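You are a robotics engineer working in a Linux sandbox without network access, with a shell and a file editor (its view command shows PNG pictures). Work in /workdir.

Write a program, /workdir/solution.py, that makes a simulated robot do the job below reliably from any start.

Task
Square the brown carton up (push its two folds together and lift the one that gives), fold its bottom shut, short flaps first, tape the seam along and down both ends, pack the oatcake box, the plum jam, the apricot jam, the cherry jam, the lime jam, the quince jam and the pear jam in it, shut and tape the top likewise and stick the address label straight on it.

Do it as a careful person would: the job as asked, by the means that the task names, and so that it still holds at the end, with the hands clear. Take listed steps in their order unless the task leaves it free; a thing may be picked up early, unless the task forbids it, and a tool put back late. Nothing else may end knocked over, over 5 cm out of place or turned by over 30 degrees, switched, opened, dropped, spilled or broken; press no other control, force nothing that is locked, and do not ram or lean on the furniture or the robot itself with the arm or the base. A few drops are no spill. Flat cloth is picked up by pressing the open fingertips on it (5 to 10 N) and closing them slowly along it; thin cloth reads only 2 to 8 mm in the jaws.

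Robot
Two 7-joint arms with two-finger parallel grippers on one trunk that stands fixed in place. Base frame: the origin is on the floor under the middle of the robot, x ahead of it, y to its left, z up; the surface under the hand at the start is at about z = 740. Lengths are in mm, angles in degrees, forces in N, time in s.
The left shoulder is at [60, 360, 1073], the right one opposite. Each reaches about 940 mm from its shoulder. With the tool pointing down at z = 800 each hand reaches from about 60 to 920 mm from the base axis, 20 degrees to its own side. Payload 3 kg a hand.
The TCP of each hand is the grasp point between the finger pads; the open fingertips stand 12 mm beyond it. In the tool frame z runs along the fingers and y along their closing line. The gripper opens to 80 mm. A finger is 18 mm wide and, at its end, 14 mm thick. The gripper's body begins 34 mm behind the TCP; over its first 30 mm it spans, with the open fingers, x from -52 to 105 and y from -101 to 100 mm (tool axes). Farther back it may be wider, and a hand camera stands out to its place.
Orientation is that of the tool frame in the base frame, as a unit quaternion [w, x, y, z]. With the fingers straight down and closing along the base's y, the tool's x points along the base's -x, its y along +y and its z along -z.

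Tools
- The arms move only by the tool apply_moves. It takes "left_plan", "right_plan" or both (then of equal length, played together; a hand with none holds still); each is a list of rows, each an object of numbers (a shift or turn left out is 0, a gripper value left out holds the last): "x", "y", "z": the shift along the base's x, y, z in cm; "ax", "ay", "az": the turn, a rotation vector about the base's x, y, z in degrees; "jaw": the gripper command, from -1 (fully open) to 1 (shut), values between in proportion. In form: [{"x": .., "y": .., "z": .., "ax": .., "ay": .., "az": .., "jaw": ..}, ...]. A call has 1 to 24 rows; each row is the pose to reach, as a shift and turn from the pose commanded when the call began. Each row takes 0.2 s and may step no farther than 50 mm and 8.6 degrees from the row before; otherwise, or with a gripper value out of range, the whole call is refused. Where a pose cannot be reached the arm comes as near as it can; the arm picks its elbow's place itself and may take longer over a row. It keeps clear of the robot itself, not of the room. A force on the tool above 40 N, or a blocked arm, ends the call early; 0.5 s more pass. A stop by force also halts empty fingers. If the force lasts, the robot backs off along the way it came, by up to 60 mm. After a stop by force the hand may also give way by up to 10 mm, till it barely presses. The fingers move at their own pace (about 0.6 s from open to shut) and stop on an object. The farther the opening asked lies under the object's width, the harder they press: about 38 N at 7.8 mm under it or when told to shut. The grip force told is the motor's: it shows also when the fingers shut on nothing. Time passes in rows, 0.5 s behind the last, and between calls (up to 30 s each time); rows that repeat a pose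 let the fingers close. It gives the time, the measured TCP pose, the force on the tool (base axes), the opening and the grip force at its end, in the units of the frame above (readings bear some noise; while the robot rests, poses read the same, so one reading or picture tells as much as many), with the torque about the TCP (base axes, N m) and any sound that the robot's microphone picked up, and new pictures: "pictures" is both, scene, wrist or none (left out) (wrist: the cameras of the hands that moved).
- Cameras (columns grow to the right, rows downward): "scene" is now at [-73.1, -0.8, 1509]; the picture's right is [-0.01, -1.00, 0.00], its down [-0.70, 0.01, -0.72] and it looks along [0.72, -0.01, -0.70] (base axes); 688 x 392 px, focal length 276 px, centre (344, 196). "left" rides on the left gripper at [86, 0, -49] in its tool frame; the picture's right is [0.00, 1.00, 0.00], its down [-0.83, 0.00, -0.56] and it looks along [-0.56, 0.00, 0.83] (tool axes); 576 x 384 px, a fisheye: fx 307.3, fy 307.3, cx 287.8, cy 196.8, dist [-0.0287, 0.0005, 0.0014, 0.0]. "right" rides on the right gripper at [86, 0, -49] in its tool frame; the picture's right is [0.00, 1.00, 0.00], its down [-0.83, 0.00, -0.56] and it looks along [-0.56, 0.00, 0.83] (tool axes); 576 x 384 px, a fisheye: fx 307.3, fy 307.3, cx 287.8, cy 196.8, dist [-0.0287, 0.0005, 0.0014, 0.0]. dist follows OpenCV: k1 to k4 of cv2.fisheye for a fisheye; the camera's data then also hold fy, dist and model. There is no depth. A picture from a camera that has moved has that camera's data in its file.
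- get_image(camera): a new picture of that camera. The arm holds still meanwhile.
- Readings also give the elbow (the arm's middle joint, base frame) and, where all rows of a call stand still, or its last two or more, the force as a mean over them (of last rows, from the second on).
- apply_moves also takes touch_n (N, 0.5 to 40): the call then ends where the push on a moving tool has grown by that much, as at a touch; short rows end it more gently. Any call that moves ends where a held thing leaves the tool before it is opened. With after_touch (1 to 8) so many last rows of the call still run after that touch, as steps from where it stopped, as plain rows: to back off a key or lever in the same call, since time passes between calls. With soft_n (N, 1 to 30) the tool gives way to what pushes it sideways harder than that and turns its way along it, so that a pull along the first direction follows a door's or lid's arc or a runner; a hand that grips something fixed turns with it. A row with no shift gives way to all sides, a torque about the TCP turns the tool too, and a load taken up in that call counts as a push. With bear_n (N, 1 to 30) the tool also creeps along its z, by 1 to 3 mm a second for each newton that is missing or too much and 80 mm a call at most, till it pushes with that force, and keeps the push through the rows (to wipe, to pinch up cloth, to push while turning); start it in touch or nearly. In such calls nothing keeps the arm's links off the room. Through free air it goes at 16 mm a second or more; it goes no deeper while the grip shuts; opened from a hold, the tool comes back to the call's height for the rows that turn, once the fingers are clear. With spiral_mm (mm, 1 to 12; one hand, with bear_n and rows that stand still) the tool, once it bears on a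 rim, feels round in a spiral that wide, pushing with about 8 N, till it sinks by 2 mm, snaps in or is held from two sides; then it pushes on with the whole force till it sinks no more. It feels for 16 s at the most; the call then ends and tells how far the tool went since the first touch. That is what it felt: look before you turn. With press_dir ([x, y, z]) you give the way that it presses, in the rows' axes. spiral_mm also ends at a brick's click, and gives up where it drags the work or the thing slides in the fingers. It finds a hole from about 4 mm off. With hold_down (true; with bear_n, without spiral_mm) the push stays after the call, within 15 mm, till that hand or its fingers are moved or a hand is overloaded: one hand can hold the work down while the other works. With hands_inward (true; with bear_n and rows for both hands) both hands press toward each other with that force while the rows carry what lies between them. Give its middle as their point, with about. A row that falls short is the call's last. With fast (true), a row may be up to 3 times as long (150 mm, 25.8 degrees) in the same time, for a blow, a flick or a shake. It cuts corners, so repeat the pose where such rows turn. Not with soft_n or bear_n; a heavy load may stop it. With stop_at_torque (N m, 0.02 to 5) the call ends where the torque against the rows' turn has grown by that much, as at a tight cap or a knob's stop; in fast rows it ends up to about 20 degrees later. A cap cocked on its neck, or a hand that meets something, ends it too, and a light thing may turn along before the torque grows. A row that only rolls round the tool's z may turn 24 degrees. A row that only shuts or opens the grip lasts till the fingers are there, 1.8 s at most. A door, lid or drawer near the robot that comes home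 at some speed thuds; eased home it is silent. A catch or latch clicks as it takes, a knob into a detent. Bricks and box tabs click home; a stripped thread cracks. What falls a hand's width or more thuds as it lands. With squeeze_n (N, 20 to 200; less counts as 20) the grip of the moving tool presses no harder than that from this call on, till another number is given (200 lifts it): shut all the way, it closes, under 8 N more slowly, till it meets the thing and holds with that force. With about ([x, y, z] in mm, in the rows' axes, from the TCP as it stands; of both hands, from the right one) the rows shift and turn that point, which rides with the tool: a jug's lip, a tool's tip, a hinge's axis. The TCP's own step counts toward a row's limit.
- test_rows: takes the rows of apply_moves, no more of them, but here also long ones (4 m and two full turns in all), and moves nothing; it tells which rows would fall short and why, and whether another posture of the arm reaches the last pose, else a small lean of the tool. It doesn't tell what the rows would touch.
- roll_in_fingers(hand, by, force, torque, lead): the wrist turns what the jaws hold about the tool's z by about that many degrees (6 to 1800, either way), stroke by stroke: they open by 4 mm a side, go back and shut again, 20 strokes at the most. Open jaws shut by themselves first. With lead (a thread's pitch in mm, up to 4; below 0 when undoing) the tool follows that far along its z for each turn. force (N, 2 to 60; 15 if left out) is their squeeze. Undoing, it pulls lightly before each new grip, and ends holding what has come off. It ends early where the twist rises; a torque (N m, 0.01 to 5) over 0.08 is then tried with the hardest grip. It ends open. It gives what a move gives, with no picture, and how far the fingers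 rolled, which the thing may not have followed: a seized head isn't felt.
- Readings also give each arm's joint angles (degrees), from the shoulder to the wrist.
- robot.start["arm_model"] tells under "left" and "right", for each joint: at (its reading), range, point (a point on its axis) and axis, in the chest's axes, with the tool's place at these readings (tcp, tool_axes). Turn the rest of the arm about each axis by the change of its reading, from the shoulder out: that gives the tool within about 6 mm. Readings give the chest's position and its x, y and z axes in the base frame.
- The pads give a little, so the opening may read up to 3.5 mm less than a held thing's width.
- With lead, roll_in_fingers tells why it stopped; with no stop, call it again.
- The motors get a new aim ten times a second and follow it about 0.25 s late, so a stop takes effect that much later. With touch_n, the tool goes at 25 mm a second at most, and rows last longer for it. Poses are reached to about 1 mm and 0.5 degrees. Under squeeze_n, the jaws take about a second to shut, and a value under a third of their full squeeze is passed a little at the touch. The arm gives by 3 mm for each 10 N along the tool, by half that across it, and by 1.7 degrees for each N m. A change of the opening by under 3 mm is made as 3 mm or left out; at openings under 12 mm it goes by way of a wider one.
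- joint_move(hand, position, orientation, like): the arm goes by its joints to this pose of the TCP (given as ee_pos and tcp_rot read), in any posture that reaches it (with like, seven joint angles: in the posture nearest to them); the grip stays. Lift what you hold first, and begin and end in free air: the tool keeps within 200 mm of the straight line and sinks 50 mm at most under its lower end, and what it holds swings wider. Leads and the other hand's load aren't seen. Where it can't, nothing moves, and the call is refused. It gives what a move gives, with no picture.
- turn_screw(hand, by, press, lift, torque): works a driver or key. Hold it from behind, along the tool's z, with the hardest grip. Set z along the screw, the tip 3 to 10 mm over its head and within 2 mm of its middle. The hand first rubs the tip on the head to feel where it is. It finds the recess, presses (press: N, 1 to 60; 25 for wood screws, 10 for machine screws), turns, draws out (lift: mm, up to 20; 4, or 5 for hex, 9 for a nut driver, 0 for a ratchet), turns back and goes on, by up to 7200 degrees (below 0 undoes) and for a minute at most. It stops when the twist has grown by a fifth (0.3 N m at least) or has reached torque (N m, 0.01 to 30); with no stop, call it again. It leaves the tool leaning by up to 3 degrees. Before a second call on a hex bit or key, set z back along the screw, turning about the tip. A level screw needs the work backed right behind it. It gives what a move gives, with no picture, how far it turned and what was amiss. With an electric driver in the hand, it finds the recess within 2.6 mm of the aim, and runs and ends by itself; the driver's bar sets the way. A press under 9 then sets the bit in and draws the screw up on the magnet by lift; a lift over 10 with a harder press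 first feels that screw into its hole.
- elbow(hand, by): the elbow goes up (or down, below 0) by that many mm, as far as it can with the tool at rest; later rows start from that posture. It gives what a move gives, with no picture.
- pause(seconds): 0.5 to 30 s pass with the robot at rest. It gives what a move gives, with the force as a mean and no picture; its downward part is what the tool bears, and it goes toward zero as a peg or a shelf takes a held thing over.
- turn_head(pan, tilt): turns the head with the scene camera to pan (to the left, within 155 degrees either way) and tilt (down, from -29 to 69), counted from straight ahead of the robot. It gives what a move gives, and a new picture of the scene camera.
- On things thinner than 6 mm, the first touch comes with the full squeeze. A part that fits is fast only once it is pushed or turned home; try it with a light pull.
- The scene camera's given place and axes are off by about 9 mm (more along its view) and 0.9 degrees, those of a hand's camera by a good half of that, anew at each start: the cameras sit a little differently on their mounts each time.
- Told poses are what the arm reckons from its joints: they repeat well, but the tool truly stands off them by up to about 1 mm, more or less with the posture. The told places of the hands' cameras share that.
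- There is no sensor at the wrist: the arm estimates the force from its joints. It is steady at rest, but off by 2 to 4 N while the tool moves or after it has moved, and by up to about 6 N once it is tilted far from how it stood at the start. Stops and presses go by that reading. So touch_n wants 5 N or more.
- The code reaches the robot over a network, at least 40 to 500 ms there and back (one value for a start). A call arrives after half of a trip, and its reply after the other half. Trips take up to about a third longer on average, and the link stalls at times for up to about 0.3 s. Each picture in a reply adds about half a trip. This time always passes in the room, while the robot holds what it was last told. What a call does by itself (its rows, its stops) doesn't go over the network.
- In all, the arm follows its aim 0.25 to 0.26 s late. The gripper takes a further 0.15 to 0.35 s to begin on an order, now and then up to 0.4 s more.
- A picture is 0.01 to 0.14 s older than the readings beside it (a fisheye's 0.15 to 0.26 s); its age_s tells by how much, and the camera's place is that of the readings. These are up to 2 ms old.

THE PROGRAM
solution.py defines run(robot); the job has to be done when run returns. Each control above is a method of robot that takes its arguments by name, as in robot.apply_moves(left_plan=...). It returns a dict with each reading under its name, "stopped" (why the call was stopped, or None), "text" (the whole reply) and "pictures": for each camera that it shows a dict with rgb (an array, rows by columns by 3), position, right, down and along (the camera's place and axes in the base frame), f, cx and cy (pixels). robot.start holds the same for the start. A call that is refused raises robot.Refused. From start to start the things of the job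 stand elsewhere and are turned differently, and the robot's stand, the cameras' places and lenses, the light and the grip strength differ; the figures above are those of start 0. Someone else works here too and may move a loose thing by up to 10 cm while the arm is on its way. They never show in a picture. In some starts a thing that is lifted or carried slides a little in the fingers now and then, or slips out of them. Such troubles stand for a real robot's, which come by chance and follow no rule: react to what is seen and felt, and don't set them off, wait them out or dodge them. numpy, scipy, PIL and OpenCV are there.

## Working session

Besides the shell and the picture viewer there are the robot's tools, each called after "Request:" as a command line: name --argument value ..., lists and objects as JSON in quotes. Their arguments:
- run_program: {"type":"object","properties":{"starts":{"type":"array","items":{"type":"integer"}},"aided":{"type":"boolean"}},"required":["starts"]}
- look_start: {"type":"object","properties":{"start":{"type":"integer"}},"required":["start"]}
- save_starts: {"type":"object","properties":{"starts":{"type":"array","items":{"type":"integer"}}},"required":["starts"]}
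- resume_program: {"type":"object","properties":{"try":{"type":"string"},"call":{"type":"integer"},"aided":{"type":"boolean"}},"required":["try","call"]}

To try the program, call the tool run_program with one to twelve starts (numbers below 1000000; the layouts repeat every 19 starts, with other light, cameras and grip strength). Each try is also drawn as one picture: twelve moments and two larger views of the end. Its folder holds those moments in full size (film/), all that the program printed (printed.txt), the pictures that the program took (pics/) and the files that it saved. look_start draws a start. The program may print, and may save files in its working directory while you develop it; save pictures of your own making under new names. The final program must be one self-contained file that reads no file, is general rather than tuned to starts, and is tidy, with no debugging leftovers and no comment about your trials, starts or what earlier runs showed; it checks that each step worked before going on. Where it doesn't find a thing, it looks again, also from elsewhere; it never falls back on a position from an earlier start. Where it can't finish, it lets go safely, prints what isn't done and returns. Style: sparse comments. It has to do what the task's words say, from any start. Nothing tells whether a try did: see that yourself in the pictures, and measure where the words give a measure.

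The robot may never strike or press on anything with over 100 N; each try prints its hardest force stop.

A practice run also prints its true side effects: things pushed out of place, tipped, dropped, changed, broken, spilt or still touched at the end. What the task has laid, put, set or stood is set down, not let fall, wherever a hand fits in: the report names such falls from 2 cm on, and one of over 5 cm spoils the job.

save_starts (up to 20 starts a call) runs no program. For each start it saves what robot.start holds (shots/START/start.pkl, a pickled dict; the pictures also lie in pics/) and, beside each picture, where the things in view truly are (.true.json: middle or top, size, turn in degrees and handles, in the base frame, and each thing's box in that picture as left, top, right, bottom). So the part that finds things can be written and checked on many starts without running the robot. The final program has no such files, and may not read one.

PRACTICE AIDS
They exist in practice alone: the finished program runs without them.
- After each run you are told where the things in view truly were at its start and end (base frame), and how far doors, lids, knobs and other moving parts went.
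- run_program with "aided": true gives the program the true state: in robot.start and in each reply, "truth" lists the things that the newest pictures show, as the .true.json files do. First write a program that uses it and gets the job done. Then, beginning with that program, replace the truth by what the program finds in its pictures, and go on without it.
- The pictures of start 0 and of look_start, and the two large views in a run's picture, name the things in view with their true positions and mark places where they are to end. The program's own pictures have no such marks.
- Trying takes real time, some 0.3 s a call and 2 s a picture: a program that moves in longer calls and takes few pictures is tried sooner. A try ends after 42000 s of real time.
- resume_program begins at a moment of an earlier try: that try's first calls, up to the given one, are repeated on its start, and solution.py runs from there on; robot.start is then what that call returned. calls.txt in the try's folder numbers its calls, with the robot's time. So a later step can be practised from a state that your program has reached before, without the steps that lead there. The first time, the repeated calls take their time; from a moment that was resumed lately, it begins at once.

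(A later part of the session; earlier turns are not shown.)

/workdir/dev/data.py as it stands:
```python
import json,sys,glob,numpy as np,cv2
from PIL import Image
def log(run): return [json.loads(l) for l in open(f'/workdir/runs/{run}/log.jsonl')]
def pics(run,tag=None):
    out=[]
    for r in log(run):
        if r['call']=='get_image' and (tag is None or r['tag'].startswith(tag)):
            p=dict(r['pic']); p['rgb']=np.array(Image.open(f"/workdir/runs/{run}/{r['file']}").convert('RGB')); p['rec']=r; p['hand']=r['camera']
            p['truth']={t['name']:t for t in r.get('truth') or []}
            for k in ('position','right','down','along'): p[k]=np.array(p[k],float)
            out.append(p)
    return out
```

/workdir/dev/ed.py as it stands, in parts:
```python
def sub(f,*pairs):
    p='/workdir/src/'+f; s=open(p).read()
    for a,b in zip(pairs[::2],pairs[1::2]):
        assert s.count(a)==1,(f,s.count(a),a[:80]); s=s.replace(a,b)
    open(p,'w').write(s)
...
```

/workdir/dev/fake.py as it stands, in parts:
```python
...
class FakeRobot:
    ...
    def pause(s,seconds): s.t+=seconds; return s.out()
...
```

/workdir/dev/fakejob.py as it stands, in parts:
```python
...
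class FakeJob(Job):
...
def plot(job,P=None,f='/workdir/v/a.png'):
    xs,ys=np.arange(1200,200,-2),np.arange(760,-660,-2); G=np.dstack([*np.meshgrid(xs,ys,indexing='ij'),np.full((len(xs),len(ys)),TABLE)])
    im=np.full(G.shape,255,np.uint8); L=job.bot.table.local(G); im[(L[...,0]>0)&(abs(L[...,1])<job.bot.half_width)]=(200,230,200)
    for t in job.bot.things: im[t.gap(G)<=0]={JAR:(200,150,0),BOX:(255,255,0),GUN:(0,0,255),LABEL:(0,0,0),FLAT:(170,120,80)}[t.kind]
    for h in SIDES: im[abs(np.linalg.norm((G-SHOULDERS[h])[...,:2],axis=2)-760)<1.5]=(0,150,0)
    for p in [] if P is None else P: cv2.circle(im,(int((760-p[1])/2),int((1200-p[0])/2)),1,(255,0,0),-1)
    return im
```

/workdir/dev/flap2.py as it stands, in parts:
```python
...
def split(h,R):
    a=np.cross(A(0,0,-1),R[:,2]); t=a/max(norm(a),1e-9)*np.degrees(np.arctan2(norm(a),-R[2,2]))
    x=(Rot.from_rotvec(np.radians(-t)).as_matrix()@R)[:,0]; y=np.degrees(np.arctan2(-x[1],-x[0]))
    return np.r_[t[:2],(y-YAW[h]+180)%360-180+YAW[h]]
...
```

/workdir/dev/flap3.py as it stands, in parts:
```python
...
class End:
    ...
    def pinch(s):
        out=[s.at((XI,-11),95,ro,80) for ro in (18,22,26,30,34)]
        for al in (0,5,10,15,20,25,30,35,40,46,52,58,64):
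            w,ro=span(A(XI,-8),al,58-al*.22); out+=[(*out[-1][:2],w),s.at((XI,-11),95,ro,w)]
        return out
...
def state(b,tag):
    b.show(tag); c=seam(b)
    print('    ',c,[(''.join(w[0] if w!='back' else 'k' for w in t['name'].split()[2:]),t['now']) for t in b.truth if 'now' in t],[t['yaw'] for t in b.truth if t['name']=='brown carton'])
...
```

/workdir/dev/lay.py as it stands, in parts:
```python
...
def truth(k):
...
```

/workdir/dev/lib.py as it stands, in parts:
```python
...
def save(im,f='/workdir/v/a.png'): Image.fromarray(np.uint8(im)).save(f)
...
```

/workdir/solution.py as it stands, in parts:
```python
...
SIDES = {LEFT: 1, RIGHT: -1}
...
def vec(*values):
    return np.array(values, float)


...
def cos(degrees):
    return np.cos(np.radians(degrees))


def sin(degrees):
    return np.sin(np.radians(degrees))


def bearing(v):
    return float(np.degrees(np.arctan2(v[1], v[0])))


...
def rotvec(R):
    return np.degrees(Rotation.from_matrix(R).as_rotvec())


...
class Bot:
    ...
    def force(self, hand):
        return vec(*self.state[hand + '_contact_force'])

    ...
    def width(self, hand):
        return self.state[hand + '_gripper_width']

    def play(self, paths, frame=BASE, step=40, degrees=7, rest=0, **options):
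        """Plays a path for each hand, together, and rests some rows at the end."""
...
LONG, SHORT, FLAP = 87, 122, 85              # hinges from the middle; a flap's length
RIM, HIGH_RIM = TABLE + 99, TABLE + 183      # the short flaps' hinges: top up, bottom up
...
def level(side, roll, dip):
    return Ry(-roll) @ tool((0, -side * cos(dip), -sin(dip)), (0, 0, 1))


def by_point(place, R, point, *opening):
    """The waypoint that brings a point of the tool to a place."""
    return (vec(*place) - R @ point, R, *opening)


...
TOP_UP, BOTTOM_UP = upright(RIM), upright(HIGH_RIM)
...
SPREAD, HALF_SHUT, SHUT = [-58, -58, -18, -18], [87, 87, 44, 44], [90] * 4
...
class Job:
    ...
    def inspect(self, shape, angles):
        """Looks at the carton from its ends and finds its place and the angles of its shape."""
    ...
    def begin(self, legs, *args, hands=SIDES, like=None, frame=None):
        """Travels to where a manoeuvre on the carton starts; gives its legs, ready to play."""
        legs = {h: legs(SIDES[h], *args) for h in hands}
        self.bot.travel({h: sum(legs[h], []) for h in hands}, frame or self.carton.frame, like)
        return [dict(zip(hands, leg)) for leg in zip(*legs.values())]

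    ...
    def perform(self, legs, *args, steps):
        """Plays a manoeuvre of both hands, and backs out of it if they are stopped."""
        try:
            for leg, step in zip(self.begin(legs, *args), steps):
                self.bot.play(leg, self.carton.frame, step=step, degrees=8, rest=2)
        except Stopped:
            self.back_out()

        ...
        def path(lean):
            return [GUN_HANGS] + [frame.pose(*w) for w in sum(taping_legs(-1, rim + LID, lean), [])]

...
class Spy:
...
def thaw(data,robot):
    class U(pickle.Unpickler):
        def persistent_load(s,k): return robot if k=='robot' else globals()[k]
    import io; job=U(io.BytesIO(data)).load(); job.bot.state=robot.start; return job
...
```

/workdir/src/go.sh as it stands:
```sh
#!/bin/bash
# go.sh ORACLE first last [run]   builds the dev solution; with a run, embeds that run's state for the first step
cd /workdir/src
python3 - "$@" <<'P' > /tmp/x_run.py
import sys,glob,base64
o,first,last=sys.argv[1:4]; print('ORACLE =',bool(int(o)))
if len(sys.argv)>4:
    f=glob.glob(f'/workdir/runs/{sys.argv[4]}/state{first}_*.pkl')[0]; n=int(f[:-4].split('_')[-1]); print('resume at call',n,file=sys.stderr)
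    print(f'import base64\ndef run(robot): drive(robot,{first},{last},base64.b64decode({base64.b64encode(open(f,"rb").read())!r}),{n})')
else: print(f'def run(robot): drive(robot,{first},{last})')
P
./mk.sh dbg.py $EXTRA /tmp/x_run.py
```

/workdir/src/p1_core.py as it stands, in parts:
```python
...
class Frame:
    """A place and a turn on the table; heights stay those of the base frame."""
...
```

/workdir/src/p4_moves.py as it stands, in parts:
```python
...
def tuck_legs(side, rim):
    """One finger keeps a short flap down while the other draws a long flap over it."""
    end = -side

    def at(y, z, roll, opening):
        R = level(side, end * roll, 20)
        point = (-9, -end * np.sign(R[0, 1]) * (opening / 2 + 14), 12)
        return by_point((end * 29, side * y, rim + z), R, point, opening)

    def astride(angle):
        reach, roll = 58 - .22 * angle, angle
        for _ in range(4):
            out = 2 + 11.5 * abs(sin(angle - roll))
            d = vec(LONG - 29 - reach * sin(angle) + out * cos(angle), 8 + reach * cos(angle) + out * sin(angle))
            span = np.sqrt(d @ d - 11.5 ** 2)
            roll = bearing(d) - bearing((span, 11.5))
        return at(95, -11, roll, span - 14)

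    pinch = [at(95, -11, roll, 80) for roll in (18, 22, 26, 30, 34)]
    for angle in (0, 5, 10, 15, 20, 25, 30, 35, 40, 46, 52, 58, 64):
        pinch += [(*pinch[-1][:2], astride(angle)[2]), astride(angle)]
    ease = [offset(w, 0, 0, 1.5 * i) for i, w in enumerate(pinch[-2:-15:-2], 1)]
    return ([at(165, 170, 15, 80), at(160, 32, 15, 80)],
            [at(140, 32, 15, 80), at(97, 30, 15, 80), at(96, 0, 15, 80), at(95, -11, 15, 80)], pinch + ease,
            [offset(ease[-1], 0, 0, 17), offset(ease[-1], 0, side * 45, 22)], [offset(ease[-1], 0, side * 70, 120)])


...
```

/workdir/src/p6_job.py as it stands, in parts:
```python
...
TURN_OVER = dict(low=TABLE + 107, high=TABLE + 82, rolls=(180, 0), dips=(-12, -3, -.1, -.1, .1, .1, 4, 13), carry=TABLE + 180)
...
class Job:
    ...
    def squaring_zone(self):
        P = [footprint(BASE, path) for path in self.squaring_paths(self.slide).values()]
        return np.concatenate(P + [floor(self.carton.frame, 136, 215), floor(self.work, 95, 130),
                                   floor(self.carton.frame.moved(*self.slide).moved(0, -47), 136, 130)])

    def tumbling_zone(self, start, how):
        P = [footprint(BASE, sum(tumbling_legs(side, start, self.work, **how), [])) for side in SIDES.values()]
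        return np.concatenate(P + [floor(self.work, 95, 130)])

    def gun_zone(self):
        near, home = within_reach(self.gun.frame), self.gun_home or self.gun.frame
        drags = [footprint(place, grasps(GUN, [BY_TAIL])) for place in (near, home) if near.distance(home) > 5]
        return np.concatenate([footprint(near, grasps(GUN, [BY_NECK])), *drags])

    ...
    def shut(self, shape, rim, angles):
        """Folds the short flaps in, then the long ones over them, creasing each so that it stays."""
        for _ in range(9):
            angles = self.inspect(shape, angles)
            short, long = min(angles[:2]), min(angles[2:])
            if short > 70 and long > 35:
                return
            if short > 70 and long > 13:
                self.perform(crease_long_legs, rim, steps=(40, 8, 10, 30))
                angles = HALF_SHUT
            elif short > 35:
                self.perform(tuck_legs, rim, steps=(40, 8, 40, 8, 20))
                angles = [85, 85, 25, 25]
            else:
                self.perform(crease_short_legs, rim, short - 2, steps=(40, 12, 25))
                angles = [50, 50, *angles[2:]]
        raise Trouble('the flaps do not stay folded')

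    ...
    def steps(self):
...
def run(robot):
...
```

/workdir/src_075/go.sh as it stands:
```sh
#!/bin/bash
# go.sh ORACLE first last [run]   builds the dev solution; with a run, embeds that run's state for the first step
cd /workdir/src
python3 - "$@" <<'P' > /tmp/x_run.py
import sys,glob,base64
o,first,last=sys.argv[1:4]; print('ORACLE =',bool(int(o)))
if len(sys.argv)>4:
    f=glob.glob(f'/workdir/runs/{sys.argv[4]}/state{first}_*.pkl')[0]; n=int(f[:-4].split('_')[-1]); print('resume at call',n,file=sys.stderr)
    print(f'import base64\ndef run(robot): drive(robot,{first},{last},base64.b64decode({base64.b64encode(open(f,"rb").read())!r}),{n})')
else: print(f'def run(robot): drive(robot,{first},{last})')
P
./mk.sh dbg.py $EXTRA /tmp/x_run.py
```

```bash
cd /workdir/src; cat x_card.py; cat > x_tuck.py <<'P'
def tuck_parts(side, rim, angles):
    end = -side

    def at(y, z, roll, opening):
        R = level(side, end * roll, 20)
        point = (-9, -end * np.sign(R[0, 1]) * (opening / 2 + 14), 12)
        return by_point((end * 29, side * y, rim + z), R, point, opening)

    def astride(angle):
        reach, roll = 58 - .22 * angle, angle
        for _ in range(4):
            out = 2 + 11.5 * abs(sin(angle - roll))
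            d = vec(LONG - 29 - reach * sin(angle) + out * cos(angle), 8 + reach * cos(angle) + out * sin(angle))
            span = np.sqrt(d @ d - 11.5 ** 2)
            roll = bearing(d) - bearing((span, 11.5))
        return at(95, -11, roll, span - 14)
    return [astride(a) for a in angles]
def peek(job,txt):
    r=job.robot; r.pause(seconds=.5); r.get_image(camera='scene'); T=r.truth['scene']
    print(txt,{k[13:18]:round(v['now'],1) for k,v in T.items() if 'bottom flap' in k and 'now' in v},[job.bot.force(h) for h in SIDES],[job.bot.width(h) for h in SIDES],[job.bot.state[h+'_finger_force'] for h in SIDES])
def drive(robot,first,last,state,n):
    r=Spy(robot,n); job=thaw(state,r); bot=job.bot; rim=HIGH_RIM
    job.inspect(BOTTOM_UP,[0]*4); job.perform(crease_short_legs,rim,-2,steps=(40,12,25)); job.inspect(BOTTOM_UP,[50,50,0,0])
    legs=job.begin(tuck_legs,rim); f=job.carton.frame
    bot.play(legs[0],f,step=40,degrees=8,rest=2); bot.play(legs[1],f,step=8,degrees=8,rest=2)
    bot.play({h:legs[2][h][:-7] for h in SIDES},f,step=40,degrees=8,rest=3); peek(job,'64')
    for a in 68,72,76:
        try: bot.play({h:tuck_parts(s,rim,[a]) for h,s in SIDES.items()},f,step=40,degrees=8,rest=4)
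        except Stopped as e: print(e); break
        peek(job,str(a))
    bot.play({h:legs[2][h][-8:] for h in SIDES},f,step=40,degrees=8,rest=3)
    bot.play(legs[3],f,step=8,degrees=8,rest=2); bot.play(legs[4],f,step=20,degrees=8,rest=2)
    peek(job,'after')
    job.inspect(BOTTOM_UP,[85,85,25,25]); job.perform(crease_long_legs,rim,steps=(40,8,10,30)); job.inspect(BOTTOM_UP,HALF_SHUT)
P
EXTRA=x_tuck.py ./go.sh 0 4 4 082_start34; python3 - <<'P'
import sys; sys.path.insert(0,'/workdir')
from solution import *
np.set_printoptions(precision=1,suppress=True)
for a,w in zip(range(40,90,4),tuck_parts(1,0,range(40,90,4))): print(a,w[0],rotvec(w[1]@level(1,0,20).T),round(w[2],1))
P
```

```text
def drive(robot,*a):
    r=Spy(robot); b=Pilot(r); b.table=Frame(525,-15,0)
    for p,pitch in (((860,30,880),0),((940,30,840),0)):
        b.travel({LEFT:[(vec(*p),tool((cos(15),0,sin(15)),(0,0,1)),80)]}); r.get_image(camera=LEFT)
40 [-43.3 103.2  22.7] [-0. 47.  0.] 40.8
44 [-42.  103.2  21. ] [ 0.  46.6 -0. ] 36.4
48 [-41.2 103.2  19.5] [ 0.  45.8  0. ] 32.8
52 [-40.9 103.2  18.5] [-0.  44.7 -0. ] 30.4
56 [-40.7 103.2  17.4] [ 0.  43.4  0. ] 28.1
60 [-40.6 103.2  16.4] [ 0.  41.9 -0. ] 25.9
64 [-40.7 103.2  15.3] [ 0.  40.3  0. ] 23.8
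68 [-40.8 103.2  14.3] [ 0.  38.4  0. ] 21.9
72 [-40.9 103.2  13.3] [ 0.  36.2  0. ] 20.0
76 [-41.2 103.2  12.3] [ 0.  33.9 -0. ] 18.2
80 [-41.5 103.2  11.2] [ 0.  31.2  0. ] 16.4
84 [-41.9 103.2  10.1] [-0.  28.1  0. ] 14.7
88 [-42.5 103.2   8.9] [ 0.  24.5 -0. ] 13.0resume at call 124
```

Request:
resume_program --try "082_start34" --call 124 --aided true

```text
start 34: the program ran to its end; ended at 359 s after 54 calls; force stops 0; side effects: none; picture: runs/083_start34/film.png
truly, at the start (base frame, mm): brown carton middle [695.0, 106.0, 742.0], turned -78.0 degrees; oatcake box middle [783.0, 423.0, 770.0], turned 158.0 degrees; brown carton inside top [652.0, 97.0, 828.0], turned -78.0 degrees; plum jam middle [661.0, 293.0, 772.0], turned 42.0 degrees; apricot jam middle [663.0, 401.0, 772.0], turned 167.0 degrees; cherry jam middle [781.0, 303.0, 772.0], turned -119.0 degrees; lime jam middle [650.0, -226.0, 772.0], turned 106.0 degrees; quince jam middle [674.0, -336.0, 772.0], turned 67.0 degrees; pear jam middle [736.0, -227.0, 772.0], turned -77.0 degrees; address label middle [941.0, 284.0, 815.0], turned -77.0 degrees; brown carton back bottom flap middle [638.0, -79.0, 752.0], turned to 0.0 degrees (shut 90.0, open 0.0); brown carton back wall middle [730.0, -60.0, 752.0], turned to 178.0 degrees (shut 90.0, open 0.0); brown carton back top flap middle [822.0, -41.0, 752.0], turned to 0.0 degrees (shut 90.0, open 0.0); brown carton front bottom flap middle [603.0, 87.0, 742.0], turned to 0.0 degrees (shut 90.0, open 0.0); brown carton left bottom flap middle [600.0, 122.0, 749.0], turned to 0.0 degrees (shut 90.0, open 0.0); brown carton left wall middle [688.0, 140.0, 749.0], turned to 2.0 degrees (shut 90.0, open 0.0)
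truly, at the end (base frame, mm): brown carton middle [589.0, -40.0, 876.0], turned -103.0 degrees; oatcake box middle [783.0, 423.0, 770.0], turned 158.0 degrees; brown carton inside top [673.0, -59.0, 921.0], turned -103.0 degrees; plum jam middle [687.0, 516.0, 772.0], turned 43.0 degrees; apricot jam middle [663.0, 401.0, 772.0], turned 167.0 degrees; cherry jam middle [734.0, 323.0, 772.0], turned -119.0 degrees; lime jam middle [638.0, -456.0, 772.0], turned 75.0 degrees; quince jam middle [782.0, -457.0, 772.0], turned 66.0 degrees; pear jam middle [709.0, -481.0, 772.0], turned -78.0 degrees; address label middle [941.0, 284.0, 815.0], turned -77.0 degrees; brown carton right bottom flap middle [656.0, -136.0, 926.0], turned to 86.8 degrees (shut 90.0, open 0.0); brown carton left bottom flap middle [691.0, 17.0, 926.0], turned to 86.8 degrees (shut 90.0, open 0.0); brown carton right wall middle [647.0, -178.0, 876.0], turned to 89.9 degrees (shut 90.0, open 0.0); brown carton left wall middle [700.0, 59.0, 876.0], turned to 89.9 degrees (shut 90.0, open 0.0); brown carton back bottom flap middle [729.0, -72.0, 958.0], turned to 43.6 degrees (shut 90.0, open 0.0); brown carton front bottom flap middle [618.0, -47.0, 958.0], turned to 43.5 degrees (shut 90.0, open 0.0)
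truly, parts that move: brown carton back bottom flap turns from 90 (shut) to 0 (open) degrees: 0 at the start, 0 to 88.5 on the way, 43.6 at the end; brown carton back wall turns from 90 (shut) to 0 (open) degrees: 178 at the start, 45 to 178 on the way, 90.1 at the end; brown carton back top flap turns from 90 (shut) to 0 (open) degrees: 0 at the start, 0 to 1.4 on the way, 1.4 at the end; brown carton front bottom flap turns from 90 (shut) to 0 (open) degrees: 0 at the start, 0 to 88.7 on the way, 43.5 at the end; brown carton left bottom flap turns from 90 (shut) to 0 (open) degrees: 0 at the start, 0 to 101.5 on the way, 86.8 at the end; brown carton left wall turns from 90 (shut) to 0 (open) degrees: 2 at the start, 2 to 135 on the way, 89.9 at the end; brown carton left top flap turns from 90 (shut) to 0 (open) degrees: 0 at the start, 0 to 0 on the way, -0 at the end; brown carton front top flap turns from 90 (shut) to 0 (open) degrees: 0 at the start, 0 to 0.5 on the way, 0.5 at the end
64 {'right': 91.7, 'left ': 92.9, 'front': 49.5, 'back ': 53.7} [array([-4.2,  4.5, 25.8]), array([ 4.6, -2. , 21.9])] [23.7, 22.6] [1.5, 0.3]
68 {'right': 93.2, 'left ': 94.0, 'front': 56.3, 'back ': 56.0} [array([-6. ,  4.7, 26. ]), array([ 8.2, -1.6, 19.4])] [21.5, 21.1] [1.9, 0.1]
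72 {'right': 93.3, 'left ': 94.1, 'front': 60.3, 'back ': 61.4} [array([-4.4,  2.9, 23.6]), array([ 5.8, -1.7, 21.9])] [20.4, 18.9] [3.7, 0.1]
76 {'right': 93.3, 'left ': 94.1, 'front': 64.1, 'back ': 66.2} [array([-4.5,  4.5, 23.8]), array([ 3.8, -0.8, 24.3])] [18.9, 16.6] [0.1, 2.4]
after {'left ': 85.7, 'right': 85.7, 'front': 34.1, 'back ': 34.1} [array([0.5, 1. , 3.1]), array([ 1.2, -0.5, -0.8])] [51.1, 51.1] [0.0, 0.0]
```

```bash
cd /workdir/dev; cat > e.py <<'P'
from ed import *
sub('p4_moves.py','46, 52, 58, 64):','46, 52, 58, 64, 70, 76):',
 'enumerate(pinch[-2:-15:-2], 1)]','enumerate(pinch[-6:-19:-2], 1)]',
 '''at(95, -11, 15, 80)], pinch + ease,
''','''at(95, -11, 15, 80)], pinch, ease,
''')
sub('p6_job.py','''        for _ in range(9):
            angles = self.inspect(shape, angles)
            short, long = min(angles[:2]), min(angles[2:])
            if short > 70 and long > 35:
                return
            if short > 70 and long > 13:
''','''        creased = False
        for _ in range(9):
            angles = self.inspect(shape, angles)
            short, long = min(angles[:2]), min(angles[2:])
            if creased and short > 70 and long > 35:
                return
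            creased = short > 70 and long > 23
            if creased:
''','''steps=(40, 8, 40, 8, 20))
                angles = [85, 85, 25, 25]''','''steps=(40, 8, 40, 40, 8, 20))
                angles = [85, 85, 33, 33]''')
P
python3 e.py; cd ..; python3 dev/lg.py 082_start12 | cut -c1-330; python3 dev/lg.py 082_start30 | cut -c1-430; cat dev/t14.py; cat dev/fake.py; cat dev/fakejob.py
```

```text
0 STEP 0 looking round wall 0
20 THINGS [('oatca', 806, 414, -39), ('label', 844, 295, 0), ('tape ', 794, -395, 10), ('flat ', 720, -16, 0), ('quinc', 558, -387, 0), ('lime ', 559, -296, 0), ('plum ', 899, 144, 0), ('apric', 561, 377, 0), ('pear ', 689, -287, 0), ('cherr', 750, 247, 0)] table 523 -11 -0.7 598.7806708999794
20 STEP 1 making room wall 41
25 REFIND plum jam True moved 63.6 err [-0.7  1.   0. ]
32 refind cherry jam True moved 1.1 err [ 1.1 -0.7  0. ]
46 REFIND lime jam True moved 2.1 err [-0.6  2.6  0. ]
61 refind pear jam True moved 1.5 err [-1.5 -1.6  0. ]
70 FAIL <lambda>:1745>make_room:1417>require:30 Trouble('the plum jam is out of reach')
0 STEP 0 looking round wall 0
20 THINGS [('oatca', 665, 418, -14), ('label', 930, 382, 6), ('tape ', 912, -327, 22), ('flat ', 707, 106, -2), ('quinc', 644, -323, 0), ('plum ', 775, 540, 0), ('apric', 663, 530, 0), ('lime ', 649, -211, 0), ('cherr', 787, 363, 0), ('pear ', 731, -205, 0)] table 580 85 -0.0 600.0
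20 STEP 1 making room wall 41
23 refind oatcake box True moved 1.1 err [-0.2  1.   0. ]
35 REFIND cherry jam True moved 83.1 err [0.8 1.3 0. ]
38 refind cherry jam True moved 0.6 err [0.9 0.6 0. ]
50 refind lime jam True moved 0.9 err [ 0.4 -0.6  0. ]
64 refind quince jam True moved 0.1 err [0.9 0.3 0. ]
73 FAIL <lambda>:1745>make_room:1417>require:30 Trouble('the pear jam is out of reach')
from fake import *
n=int(sys.argv[1]); r=FakeRobot(n); job=FakeJob(r); r.job=job; job.n=n; ims=[]
op=job.put_on_table
def put(hand,*frames):
    t=job.held[hand][0]; a=t.frame
    try: return op(hand,*frames)
    finally: print(t.name,round(a.x),round(a.y),'->',round(t.frame.x),round(t.frame.y))
job.put_on_table=put
try:
    for i,(name,step) in enumerate(job.steps()):
        step()
        if i<2: ims.append(plot(job,job.squaring_zone())); print(job.slide)
        if i==int(sys.argv[2]): break
except Trouble as e: print(name,e)
ims.append(plot(job,np.r_[job.gun_zone(),job.tumbling_zone(job.work,TURN_OVER)])); save(np.hstack(ims))
# offline kinematic dry run of the whole job on a saved layout
from lib import *
import sys,traceback
class Refused(Exception): pass
class FakeRobot:
    Refused=Refused
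    def __init__(s,n):
        s.start=pickle.load(open(f'/workdir/shots/{n}/start.pkl','rb')); s.st={k:v for k,v in s.start.items() if k!='pictures'}
        ch=vec(*s.start['chest position']); s.arms={h:Arm(s.start['arm_model'][h],ch) for h in SIDES}
        s.q={h:vec(*s.st[h+'_joint angles'])[None] for h in SIDES}; s.aim={}
        for h in SIDES:
            w,x,y,z=s.st[h+'_tcp_rot']; s.aim[h]=vec(*s.st[h+'_ee_pos']),Rotation.from_quat([x,y,z,w]).as_matrix()
        s.t=0; s.n=0; s.job=None; s.minw={h:0 for h in SIDES}; s.warn=[]
    def out(s,text=''):
        for h in SIDES:
            p,R=s.aim[h]; x,y,z,w=Rotation.from_matrix(R).as_quat()
            s.st[h+'_ee_pos']=list(p); s.st[h+'_tcp_rot']=[w,x,y,z]; s.st[h+'_joint angles']=list(s.q[h][0])
        s.st['left_contact_force']=[0,15,9]; s.st['right_contact_force']=[0,-15,0]
        s.n+=1; return {**s.st,'text':text,'stopped':None,'pictures':{}}
    def where(s): return '>'.join(f'{x.name}:{x.lineno}' for x in traceback.extract_stack() if ('p6_' in x.filename or x.name=='travel' and 'p3_' in x.filename) and x.name not in('<lambda>','<genexpr>','handle','errand','begin'))
    def apply_moves(s,left_plan=None,right_plan=None,**o):
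        text=''; plans={h:p for h,p in ((LEFT,left_plan),(RIGHT,right_plan)) if p}; base=dict(s.aim); n=len(next(iter(plans.values()))); assert 1<=n<=24
        for i in range(n):
            for h,plan in plans.items():
                r=plan[i]; p=base[h][0]+10*vec(r['x'],r['y'],r['z']); R=turn(vec(r['ax'],r['ay'],r['az']))@base[h][1]
                assert norm(p-s.aim[h][0])<50.01 and norm(rotvec(R@s.aim[h][1].T))<8.61,'row too long'
                s.q[h],miss=s.arms[h].follow(s.q[h],p,R,4); s.aim[h]=p,R
                if miss[0]>8: s.warn.append(f'miss {miss[0]:.0f} {h} {s.where()}')
                m=s.job.bot.margin(h,s.q[h])[0]
                if m<0: s.warn.append(f'links {m:.0f} {why(s.job.bot,h,s.q[h][0],None)[0]} {h} {s.where()}')
                s.st[h+'_gripper_width']=max(40*(1-r['jaw']),s.minw[h] if r['jaw']>.99 else 0)
            P={h:s.aim[h][0]+hand_points(s.st[h+'_gripper_width'])@s.aim[h][1].T for h in SIDES}
            d=np.linalg.norm(P[LEFT][:,None]-P[RIGHT],axis=2).min()
            if d<12: s.warn.append(f'hands {d:.0f} {s.where()}')
            for h in plans:
                for t in s.job.bot.things:
                    if t is not s.job.carton and t is not s.target and t.gap(P[h]).min()<3: s.warn.append(f'near {t.name} {t.gap(P[h]).min():.0f} {h} {s.where()}')
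        s.t+=.2*n+.8; return s.out(text)
    def joint_move(s,hand,position,orientation,like):
        w,x,y,z=orientation; s.aim[hand]=vec(*position),Rotation.from_quat([x,y,z,w]).as_matrix()
        s.q[hand],_=s.arms[hand].follow(vec(*like)[None],*s.aim[hand],10); s.t+=5; s.jm=getattr(s,'jm',0)+1; return s.out()
    def elbow(s,hand,by): s.warn.append('elbow '+s.where()); return s.out()
    def pause(s,seconds): s.t+=seconds; return s.out()
    target=None
def layout(n):
    T={}
    for f in glob.glob(f'/workdir/shots/{n}/pics/*.true.json'):
        for t in json.load(open(f))['things']: T[t['name']]=t
    return T
exec(open('/workdir/dev/fakejob.py').read())
def dry(n,last=99):
    r=FakeRobot(n); job=FakeJob(r); r.job=job; job.n=n; res=[]
    for i,(name,step) in enumerate(job.steps()):
        if i>last: break
        t=time.time()
        try: step()
        except Exception as e:
            res.append(f"FAIL {name} {'>'.join(f'{x.name}:{x.lineno}' for x in traceback.extract_tb(e.__traceback__)[1:])} {e}"); break
    seen={}
    for w in [w for w in r.warn if not(w.startswith('hands') and int(w.split()[1])>=5)]: seen.setdefault(' '.join(x for x in w.split() if not x.lstrip('-').isdigit()),w)
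    return f"{n}: t={r.t:.0f} calls={r.n} jm={getattr(r,'jm',0)} moved={getattr(job,'puts',0)} "+'\n    '.join(res+list(seen.values())[:8])
if __name__=='__main__':
    from multiprocessing import Pool
    ns=list(map(int,sys.argv[1:])) or range(19)
    with Pool(min(len(ns),os.cpu_count())) as p:
        for o in p.imap(dry,ns): print(o,flush=True)
import lib
def _req(c,m):
    if not c and any(k in m for k in ('safe way','out of reach','no place','no room')): raise Trouble(m)
lib.require=_req; lib.lies_flat_at=lambda *a:True; lib.tape_gaps=lambda *a:0; lib.LABEL.fit=lambda *a:None
class FakeJob(Job):
    carton=None
    def look(s,*hands): s.robot.t+=1; return [None]*len(hands)
    def survey(s):
        b=s.bot; T={}
        for m in [int(x) for x in os.listdir('/workdir/shots') if int(x)%19==s.n]: T.update(layout(m))
        F=trueframes(T)
        for k,d in (('left wall',-120),('back wall',85)):
            if 'brown carton '+k in T: W=T['brown carton '+k]; F['brown carton']=Frame(*W['centre'][:2],wrap(bearing(W['axis'])-180)).moved(0,d)
        G={3:(861,-356,-1),7:(879,-380,-7),11:(946,-294,22),13:(835,-279,13),14:(856,-295,4)}.get(s.n,(834,-371+(100 if s.n in(4,8) else 0),10))
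        F['blue tape gun']=Frame(*G).moved(-43,-17)
        b.table,b.half_width=find_table([View(p,table_colour(p),np.zeros(6)) for p in s.robot.start['pictures'].values()])
        for x,y,z,yaw,pitch in SURVEY: b.travel({h:[(vec(x,k*y,z),Rz(k*yaw)@Ry(pitch)@DOWN,80)] for h,k in SIDES.items()},b.table)
        s.box,s.label,s.gun,s.carton=(Thing(k,F[n]) for k,n in((BOX,'oatcake box'),(LABEL,'address label'),(GUN,'blue tape gun'),(FLAT,'brown carton')))
        s.label.frame=s.label.frame.moved(0,0,wrap(s.label.frame.yaw,180)-s.label.frame.yaw); s.carton.frame=Frame(s.carton.frame.x,s.carton.frame.y,wrap(s.carton.frame.yaw))
        jars=[]
        for n in JAMS: t=Thing(JAR,Frame(F[n+' jam'].x,F[n+' jam'].y,0)); t.name=n+' jam'; jars.append(t)
        b.things=[s.box,s.label,s.gun,s.carton]+jars; s.goods=[s.box]+jars; s.settle()
    def refind(s,thing,*a):
        s.robot.target=thing
        for h in SIDES: s.robot.minw[h]={JAR:49,BOX:39,GUN:22}.get(thing.kind,0)
        return True
    def look_over(s): s.bot.travel({h:[(vec(40,k*310,1050),DOWN,80)] for h,k in SIDES.items()},s.bot.table)
    def fit_carton(s,shape,angles,choices=()): return s.carton.frame,angles,1
    def find_stuck_label(s): s.inspect(TOP_UP,SHUT); return s.carton.frame.moved(44,30,90 if s.n%2 else -90)
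    def put_on_table(s,*a,**k): s.puts=getattr(s,'puts',0)+1; return Job.put_on_table(s,*a,**k)
def why(b,hand,q,skip):
    P,r=b.arms[hand].links(q[None]); o={'slack%d'%np.minimum(q-b.arms[hand].low,b.arms[hand].high-q).argmin():3*b.arms[hand].slack(q[None])[0],'trunk':np.hypot(P[0,:,0],P[0,:,1]).min()-190,'table':(P[0,:,2]-TABLE-r).min(),'wall':((b.half_width+15-abs(b.table.local(P)[0,:,1]))-r).min()}
    for t in [t for t in b.things if t is not skip]: g=t.gap(P)[0]-r; o[t.name+str(g.argmin())]=g.min()
    k=min(o,key=o.get); return k,round(o[k])
def explain(b,hand,path,skip=None):
    m,_,top,entry,_,Q=b.plan(hand,path,None); onward=densify([entry]+path); Q=b.postures(hand,*entry[:2]); o=f'{hand} plan {m:.0f} from {b.aim[hand][0]} q {b.joints(hand)} entry {entry[0]} room {b.room_along(hand,[top]+swing(hand,top,entry)):.0f} n={len(Q)}'
    if len(Q):
        M=b.trace(hand,Q,onward)[1]; q=Q[M.argmax()]; o+=f' best {M.max():.0f} {q}'; w=[]
        for i,x in enumerate(onward): q,miss=b.arms[hand].follow(q[None],*x[:2]); q=q[0]; w.append((why(b,hand,q,skip)[::-1],i,round(miss[0])))
        o+=f' {min(w)} of {len(onward)} miss {max(x[2] for x in w)}'
    return o
_travel=Pilot.travel
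def travel(b,paths,frame=BASE,like=None,detour=False,skip=None):
    try: return _travel(b,paths,frame,like,detour)
    except Trouble as e:
        raise Trouble(str(e)+''.join('\n      '+explain(b,h,[frame.pose(*w) for w in p],skip) for h,p in paths.items()))
Pilot.travel=travel
_choose=Job.choose
def choose(s,hand,options,thing):
    c=_choose(s,hand,options,thing)
    if c is None and len(options)<=4:
        for f,g in options[:2]:
            p,R,o=f.pose(*g)
            s.robot.warn.insert(0,f"CHOOSE {thing.name} room{s.bot.room_along(hand,[(p+UP*z,R) for z in (0,20,50,100)],opening=o,skip=thing):.0f} stretch{norm(p-210*R[:,2]-SHOULDERS[hand]):.0f} "+explain(s.bot,hand,[f.pose(*offset(g,0,0,z)) for z in (45,0,45)]))
    return c
FakeJob.choose=choose
if os.environ.get('V'):
  _t2=Pilot.travel
  def travel2(b,paths,frame=BASE,like=None,detour=False):
    for h,p in paths.items():
        w=b.plan(h,[frame.pose(*x) for x in p],like)
        if w.arc or len(w.postures):
            import lib; A=lib.AMPLE; lib.AMPLE=-999; m0=b.plan(h,[frame.pose(*x) for x in p],None).margin; lib.AMPLE=A
            print(h[0],'arc' if w.arc else 'JM ',b.robot.where()[-40:],'%.0f->%.0f'%(m0,w.margin),b.joints(h).round(),w.postures[0].round() if len(w.postures) else len(w.arc))
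    return _t2(b,paths,frame,like,detour)
  Pilot.travel=travel2

def plot(job,P=None,f='/workdir/v/a.png'):
    xs,ys=np.arange(1200,200,-2),np.arange(760,-660,-2); G=np.dstack([*np.meshgrid(xs,ys,indexing='ij'),np.full((len(xs),len(ys)),TABLE)])
    im=np.full(G.shape,255,np.uint8); L=job.bot.table.local(G); im[(L[...,0]>0)&(abs(L[...,1])<job.bot.half_width)]=(200,230,200)
    for t in job.bot.things: im[t.gap(G)<=0]={JAR:(200,150,0),BOX:(255,255,0),GUN:(0,0,255),LABEL:(0,0,0),FLAT:(170,120,80)}[t.kind]
    for h in SIDES: im[abs(np.linalg.norm((G-SHOULDERS[h])[...,:2],axis=2)-760)<1.5]=(0,150,0)
    for p in [] if P is None else P: cv2.circle(im,(int((760-p[1])/2),int((1200-p[0])/2)),1,(255,0,0),-1)
    return im
```

```bash
cd /workdir/dev; cat t6.py; cat lib.py | head -30; sed -n 1,140p ../src/p2_view.py
```

```text
from lib import *
import io
def thaw(run,i):
    f=glob.glob(f'/workdir/runs/{run}/state{i}_*.pkl')[0]
    class U(pickle.Unpickler):
        def persistent_load(s,k): return None if k=='robot' else Job if k=='DevJob' else globals()[k]
    return U(open(f,'rb')).load()
def view_of(job,p): return View(p,job.green[p['hand']],job.mounts[p['hand']])
def draw(v,P,col=(255,0,0),im=None):
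    im=v.rgb.copy()*1.6 if im is None else im
    for u in v.project(P): cv2.circle(im,tuple(np.int32(u*16)),12,col,-1,shift=4)
    return np.clip(im,0,255)
if __name__=='__main__':
  ims=[]
  for run,ns in (('068_start0',(129,)),('068_start3',(140,147))):
    job=thaw(run,1)
    TT={}
    for p in pics(run):
        TT.update(p['truth'])
        if p['rec']['n'] in ns:
            v=view_of(job,p); T=trueframes(TT); g=T['blue tape gun']; ims.append(draw(v,g.points(GUN.P)))
  save(np.hstack(ims))
import glob
for _f in sorted(glob.glob('/workdir/src/p[0-9]_*.py')): exec(compile(open(_f).read(),_f,'exec'))
from data import *
import pickle,time,os
np.set_printoptions(precision=1,suppress=True,linewidth=220)
def save(im,f='/workdir/v/a.png'): Image.fromarray(np.uint8(im)).save(f)
def trueframes(T):
    o={}
    for n,t in T.items():
        if n.endswith(' jam') or n=='oatcake box': o[n]=Frame(*t['centre'][:2],t['yaw'])
        elif n=='address label': o[n]=Frame(*t['centre'][:2],t['yaw']+90)
        elif n=='blue tape gun': o[n]=Frame(*t['handles'][0][:2],t['yaw']).moved(50,0)
        elif n=='brown carton': o[n]=Frame(*t['centre'][:2],t['yaw']+90).moved(0,-85)
    return o
def err(f,t,period=360): return 'None' if f is None else str(vec(*t.local(f.origin)[:2],wrap(f.yaw-t.yaw,period)))
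# ---------------------------------------------------------------- cameras

def ramp(value, zero, one):
    return np.clip((value - zero) / (one - zero), 0, 1)


def log_colours(rgb):
    """Redness and blueness against green, and brightness."""
    r, g, b = np.log(cv2.GaussianBlur(rgb, (0, 0), .7) + 3).transpose(2, 0, 1)
    return np.dstack([r - g, b - g, g])


def table_colour(picture):
    """The largest greenish surface in a picture; all colours are judged against it."""
    colours = log_colours(cv2.blur(np.asarray(picture['rgb'], np.float32), (5, 5))).reshape(-1, 3)
    colours = colours[colours[:, 2] > 3.8]
    green = np.median(colours[colours[:, 0] < np.percentile(colours[:, 0], 8)], 0)
    for _ in range(4):
        green = np.median(colours[(abs(colours - green)[:, :2] < .05).all(1)], 0)
    return green


COLOURS = {
    'green': lambda r, b, light: ramp(abs(r), .11, .06) * ramp(b, .12, .06) * ramp(light, -1.5, -1.2),
    'gold': lambda r, b, light: np.maximum(ramp(r, .14, .26) * ramp(b, -.3, -.42) * ramp(b, -1.05, -.9),
                                           ramp(light, .45, .6) * ramp(b - r, -.08, -.2)),
    'yellow': lambda r, b, light: ramp(r, .1, .22) * ramp(b, -.75, -.98),
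    'brown': lambda r, b, light: ramp(r - b / 2, .2, .36) * ramp(b, -.95, -.75),
    'blue': lambda r, b, light: ramp(b - r / 2, .22, .42),
    'white': lambda r, b, light: ramp(light, -.05, .25) * ramp(b, -.02, .05) * ramp(r, .03, .1),
}


class View:
    """A picture with its camera; mount is the camera's true shift and turn from its told place."""

    def __init__(self, picture, green, mount):
        self.rgb = np.asarray(picture['rgb'], np.float32)
        self.colours = (log_colours(self.rgb) - green).astype(np.float32)
        self.fields = {}
        self.focal = vec(picture['f'], picture.get('fy', picture['f']))
        self.centre = vec(picture['cx'], picture['cy'])
        self.dist = picture['dist'] if picture.get('model') == 'fisheye' else None
        self.told = vec(*picture['position']), Rotation.from_matrix(
            np.c_[picture['right'], picture['down'], picture['along']]).as_matrix()
        self.seat(mount)
        self.clear = np.ones(self.rgb.shape[:2], np.float32)
        if self.dist is not None:
            v, u = np.indices(self.clear.shape)
            off = abs(u - self.centre[0])
            self.clear[(v > self.centre[1] + 58) & (off > 75) | (np.hypot(off, v - self.centre[1]) > 310)] = 0

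    def seat(self, mount):
        self.position = self.told[0] + self.told[1] @ mount[:3]
        self.axes = self.told[1] @ turn(mount[3:])

    def bend(self, t):
        return 1 + sum(k * t ** (2 * i + 2) for i, k in enumerate(self.dist))

    def project(self, P):
        Q = (P - self.position) @ self.axes
        if self.dist is None:
            return self.centre + self.focal * Q[..., :2] / np.maximum(Q[..., 2:], 1e-6)
        r = np.hypot(Q[..., :1], Q[..., 1:2]) + 1e-9
        t = np.arctan2(r, Q[..., 2:])
        return self.centre + self.focal * Q[..., :2] * t * self.bend(np.minimum(t, 1.4)) / r

    def rays(self, pixels):
        flat = (pixels - self.centre) / self.focal
        t = r = np.linalg.norm(flat, axis=-1, keepdims=True) + 1e-9
        for _ in range(4):
            t = r / self.bend(t)
        return np.concatenate([flat / r * np.sin(t), np.cos(t)], -1) @ self.axes.T

    def field(self, colour):
        if colour not in self.fields:
            self.fields[colour] = COLOURS[colour](*self.colours.transpose(2, 0, 1)).astype(np.float32)
        return self.fields[colour]

    def edges(self, pixels, outward, colour, reach):
        """Where a colour ends along these lines in the picture, and how clearly."""
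        steps = np.arange(-reach - 4, reach + 4.1, .5)
        lines = pixels[:, None] + outward[:, None] * steps[:, None]
        profile = sample(self.field(colour), lines)
        drop = cv2.filter2D(profile, -1, vec(*[1] * 6, 0, 0, 0, *[-1] * 6)[None] / 6) - abs(steps) / reach / 12
        drop[:, abs(steps) > reach] = -1
        rough = drop.argmax(1)
        rows = np.arange(len(pixels))
        change = np.linalg.norm(np.gradient(cv2.blur(sample(self.rgb, lines), (3, 1)), axis=1), axis=2)
        weights = change ** 3 * np.exp(-((steps - steps[rough, None]) / 2) ** 2) + 1e-9
        found = pixels + outward * ((weights @ steps) / weights.sum(1))[:, None]
        return found, drop[rows, rough] * sample(self.clear, found[None])[0]


def sample(image, pixels):
    pixels = pixels.astype(np.float32)
    return cv2.remap(image, pixels[..., 0], pixels[..., 1], cv2.INTER_LINEAR)


def overhead(views, colour, frame, xs, ys, z):
    """A map of one colour at one height, the mean of all views, and where it is seen at all."""
    P = frame.points(np.dstack([*np.meshgrid(xs, ys), np.full((len(ys), len(xs)), z)]))
    total, seen = 0, 0
    for view in views:
        pixels, rays = view.project(P), view.position - P
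        weight = sample(view.clear, pixels) * ramp(rays[..., 2] / np.linalg.norm(rays, axis=2), .2, .9) ** 2
        total, seen = total + weight * sample(view.field(colour), pixels), seen + weight
    return (total / np.maximum(seen, 1e-3)).astype(np.float32), seen > 1e-3


def normals(view, P, along, out):
    """The picture's unit directions across an edge, pointing to the side of out."""
    pixels = view.project(P)
    across = (view.project(P + along) - pixels) @ np.array([[0, 1], [-1, 0]])
    across *= np.sign(((view.project(P + out) - pixels) * across).sum(1, keepdims=True))
    return pixels, across / (np.linalg.norm(across, axis=1, keepdims=True) + 1e-9)


# ---------------------------------------------------------------- things on the table

def disc(x, y, z, radius):
    N = np.array([vec(cos(a), sin(a), 0) for a in range(0, 360, 10)])
    return vec(x, y, z) + radius * N, N


def oblong(x, y, z, length, width, trim=5):
    P, N = [], []
    for angle, half, side in ((0, length, width), (90, width, length), (180, length, width), (270, width, length)):
        for t in np.linspace(trim - side / 2, side / 2 - trim, max(3, min(24, int(side / 5)))):
            P.append(vec(x, y, z) + Rz(angle) @ vec(half / 2, t, 0))
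            N.append(Rz(angle)[:, 0])
    return np.array(P), np.array(N)


class Kind:
    """How a thing looks from above (rims of one colour) and the room it takes.

    A rim that is not flat counts only where it faces away from the camera.
    A block is (x, y, half length, half width, corner radius, top)."""
```

```bash
cd /workdir/dev; nproc; cat > t41.py <<'P'
# dry run from a real run's survey: t41.py RUN last [name x y]...
from fake import *
import t6
def revive(run,i=1):
    n=int(run.split('start')[1])%19; old=t6.thaw(run,i); r=FakeRobot(n); job=FakeJob(r); r.job=job; job.n=n
    for k,v in old.__dict__.items():
        if k not in('robot','bot'): setattr(job,k,v)
    for k in 'table','half_width','things': setattr(job.bot,k,getattr(old.bot,k))
    return job
if __name__=='__main__':
    job=revive(sys.argv[1]); a=sys.argv[3:]
    for name,x,y in zip(a[::3],a[1::3],a[2::3]):
        t=next(t for t in job.bot.things if t.name.startswith(name)); t.frame=Frame(float(x),float(y),t.frame.yaw)
    op=job.put_on_table; ims=[plot(job,job.squaring_zone())]; print(job.slide,job.work.__dict__)
    def put(hand,*frames):
        t=job.held[hand][0]; a=t.frame
        try: return op(hand,*frames)
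        finally: print(t.name,round(a.x),round(a.y),'->',round(t.frame.x),round(t.frame.y))
    job.put_on_table=put
    try:
        for i,(name,step) in enumerate(job.steps()):
            if i: step()
            if i==int(sys.argv[2]): break
    except Trouble as e: print(name,e)
    print(job.robot.warn[:6])
    ims.append(plot(job,np.r_[job.gun_zone(),job.tumbling_zone(job.work,TURN_OVER)])); save(np.hstack(ims))
P
python3 t41.py 082_start30 1
```

```text
2
(0, -120, np.float64(1.842498533215098)) {'x': 672.0, 'y': -40.000000000000014, 'yaw': -6.966666666666669, 'origin': array([672., -40.,   0.]), 'R': array([[ 1. ,  0.1,  0. ],
       [-0.1,  1. , -0. ],
       [-0. ,  0. ,  1. ]])}
oatcake box 665 418 -> 759 457
cherry jam 787 363 -> 639 409
lime jam 649 -211 -> 615 -395
quince jam 644 -323 -> 747 -371
pear jam 731 -205 -> 795 -239
[]
```

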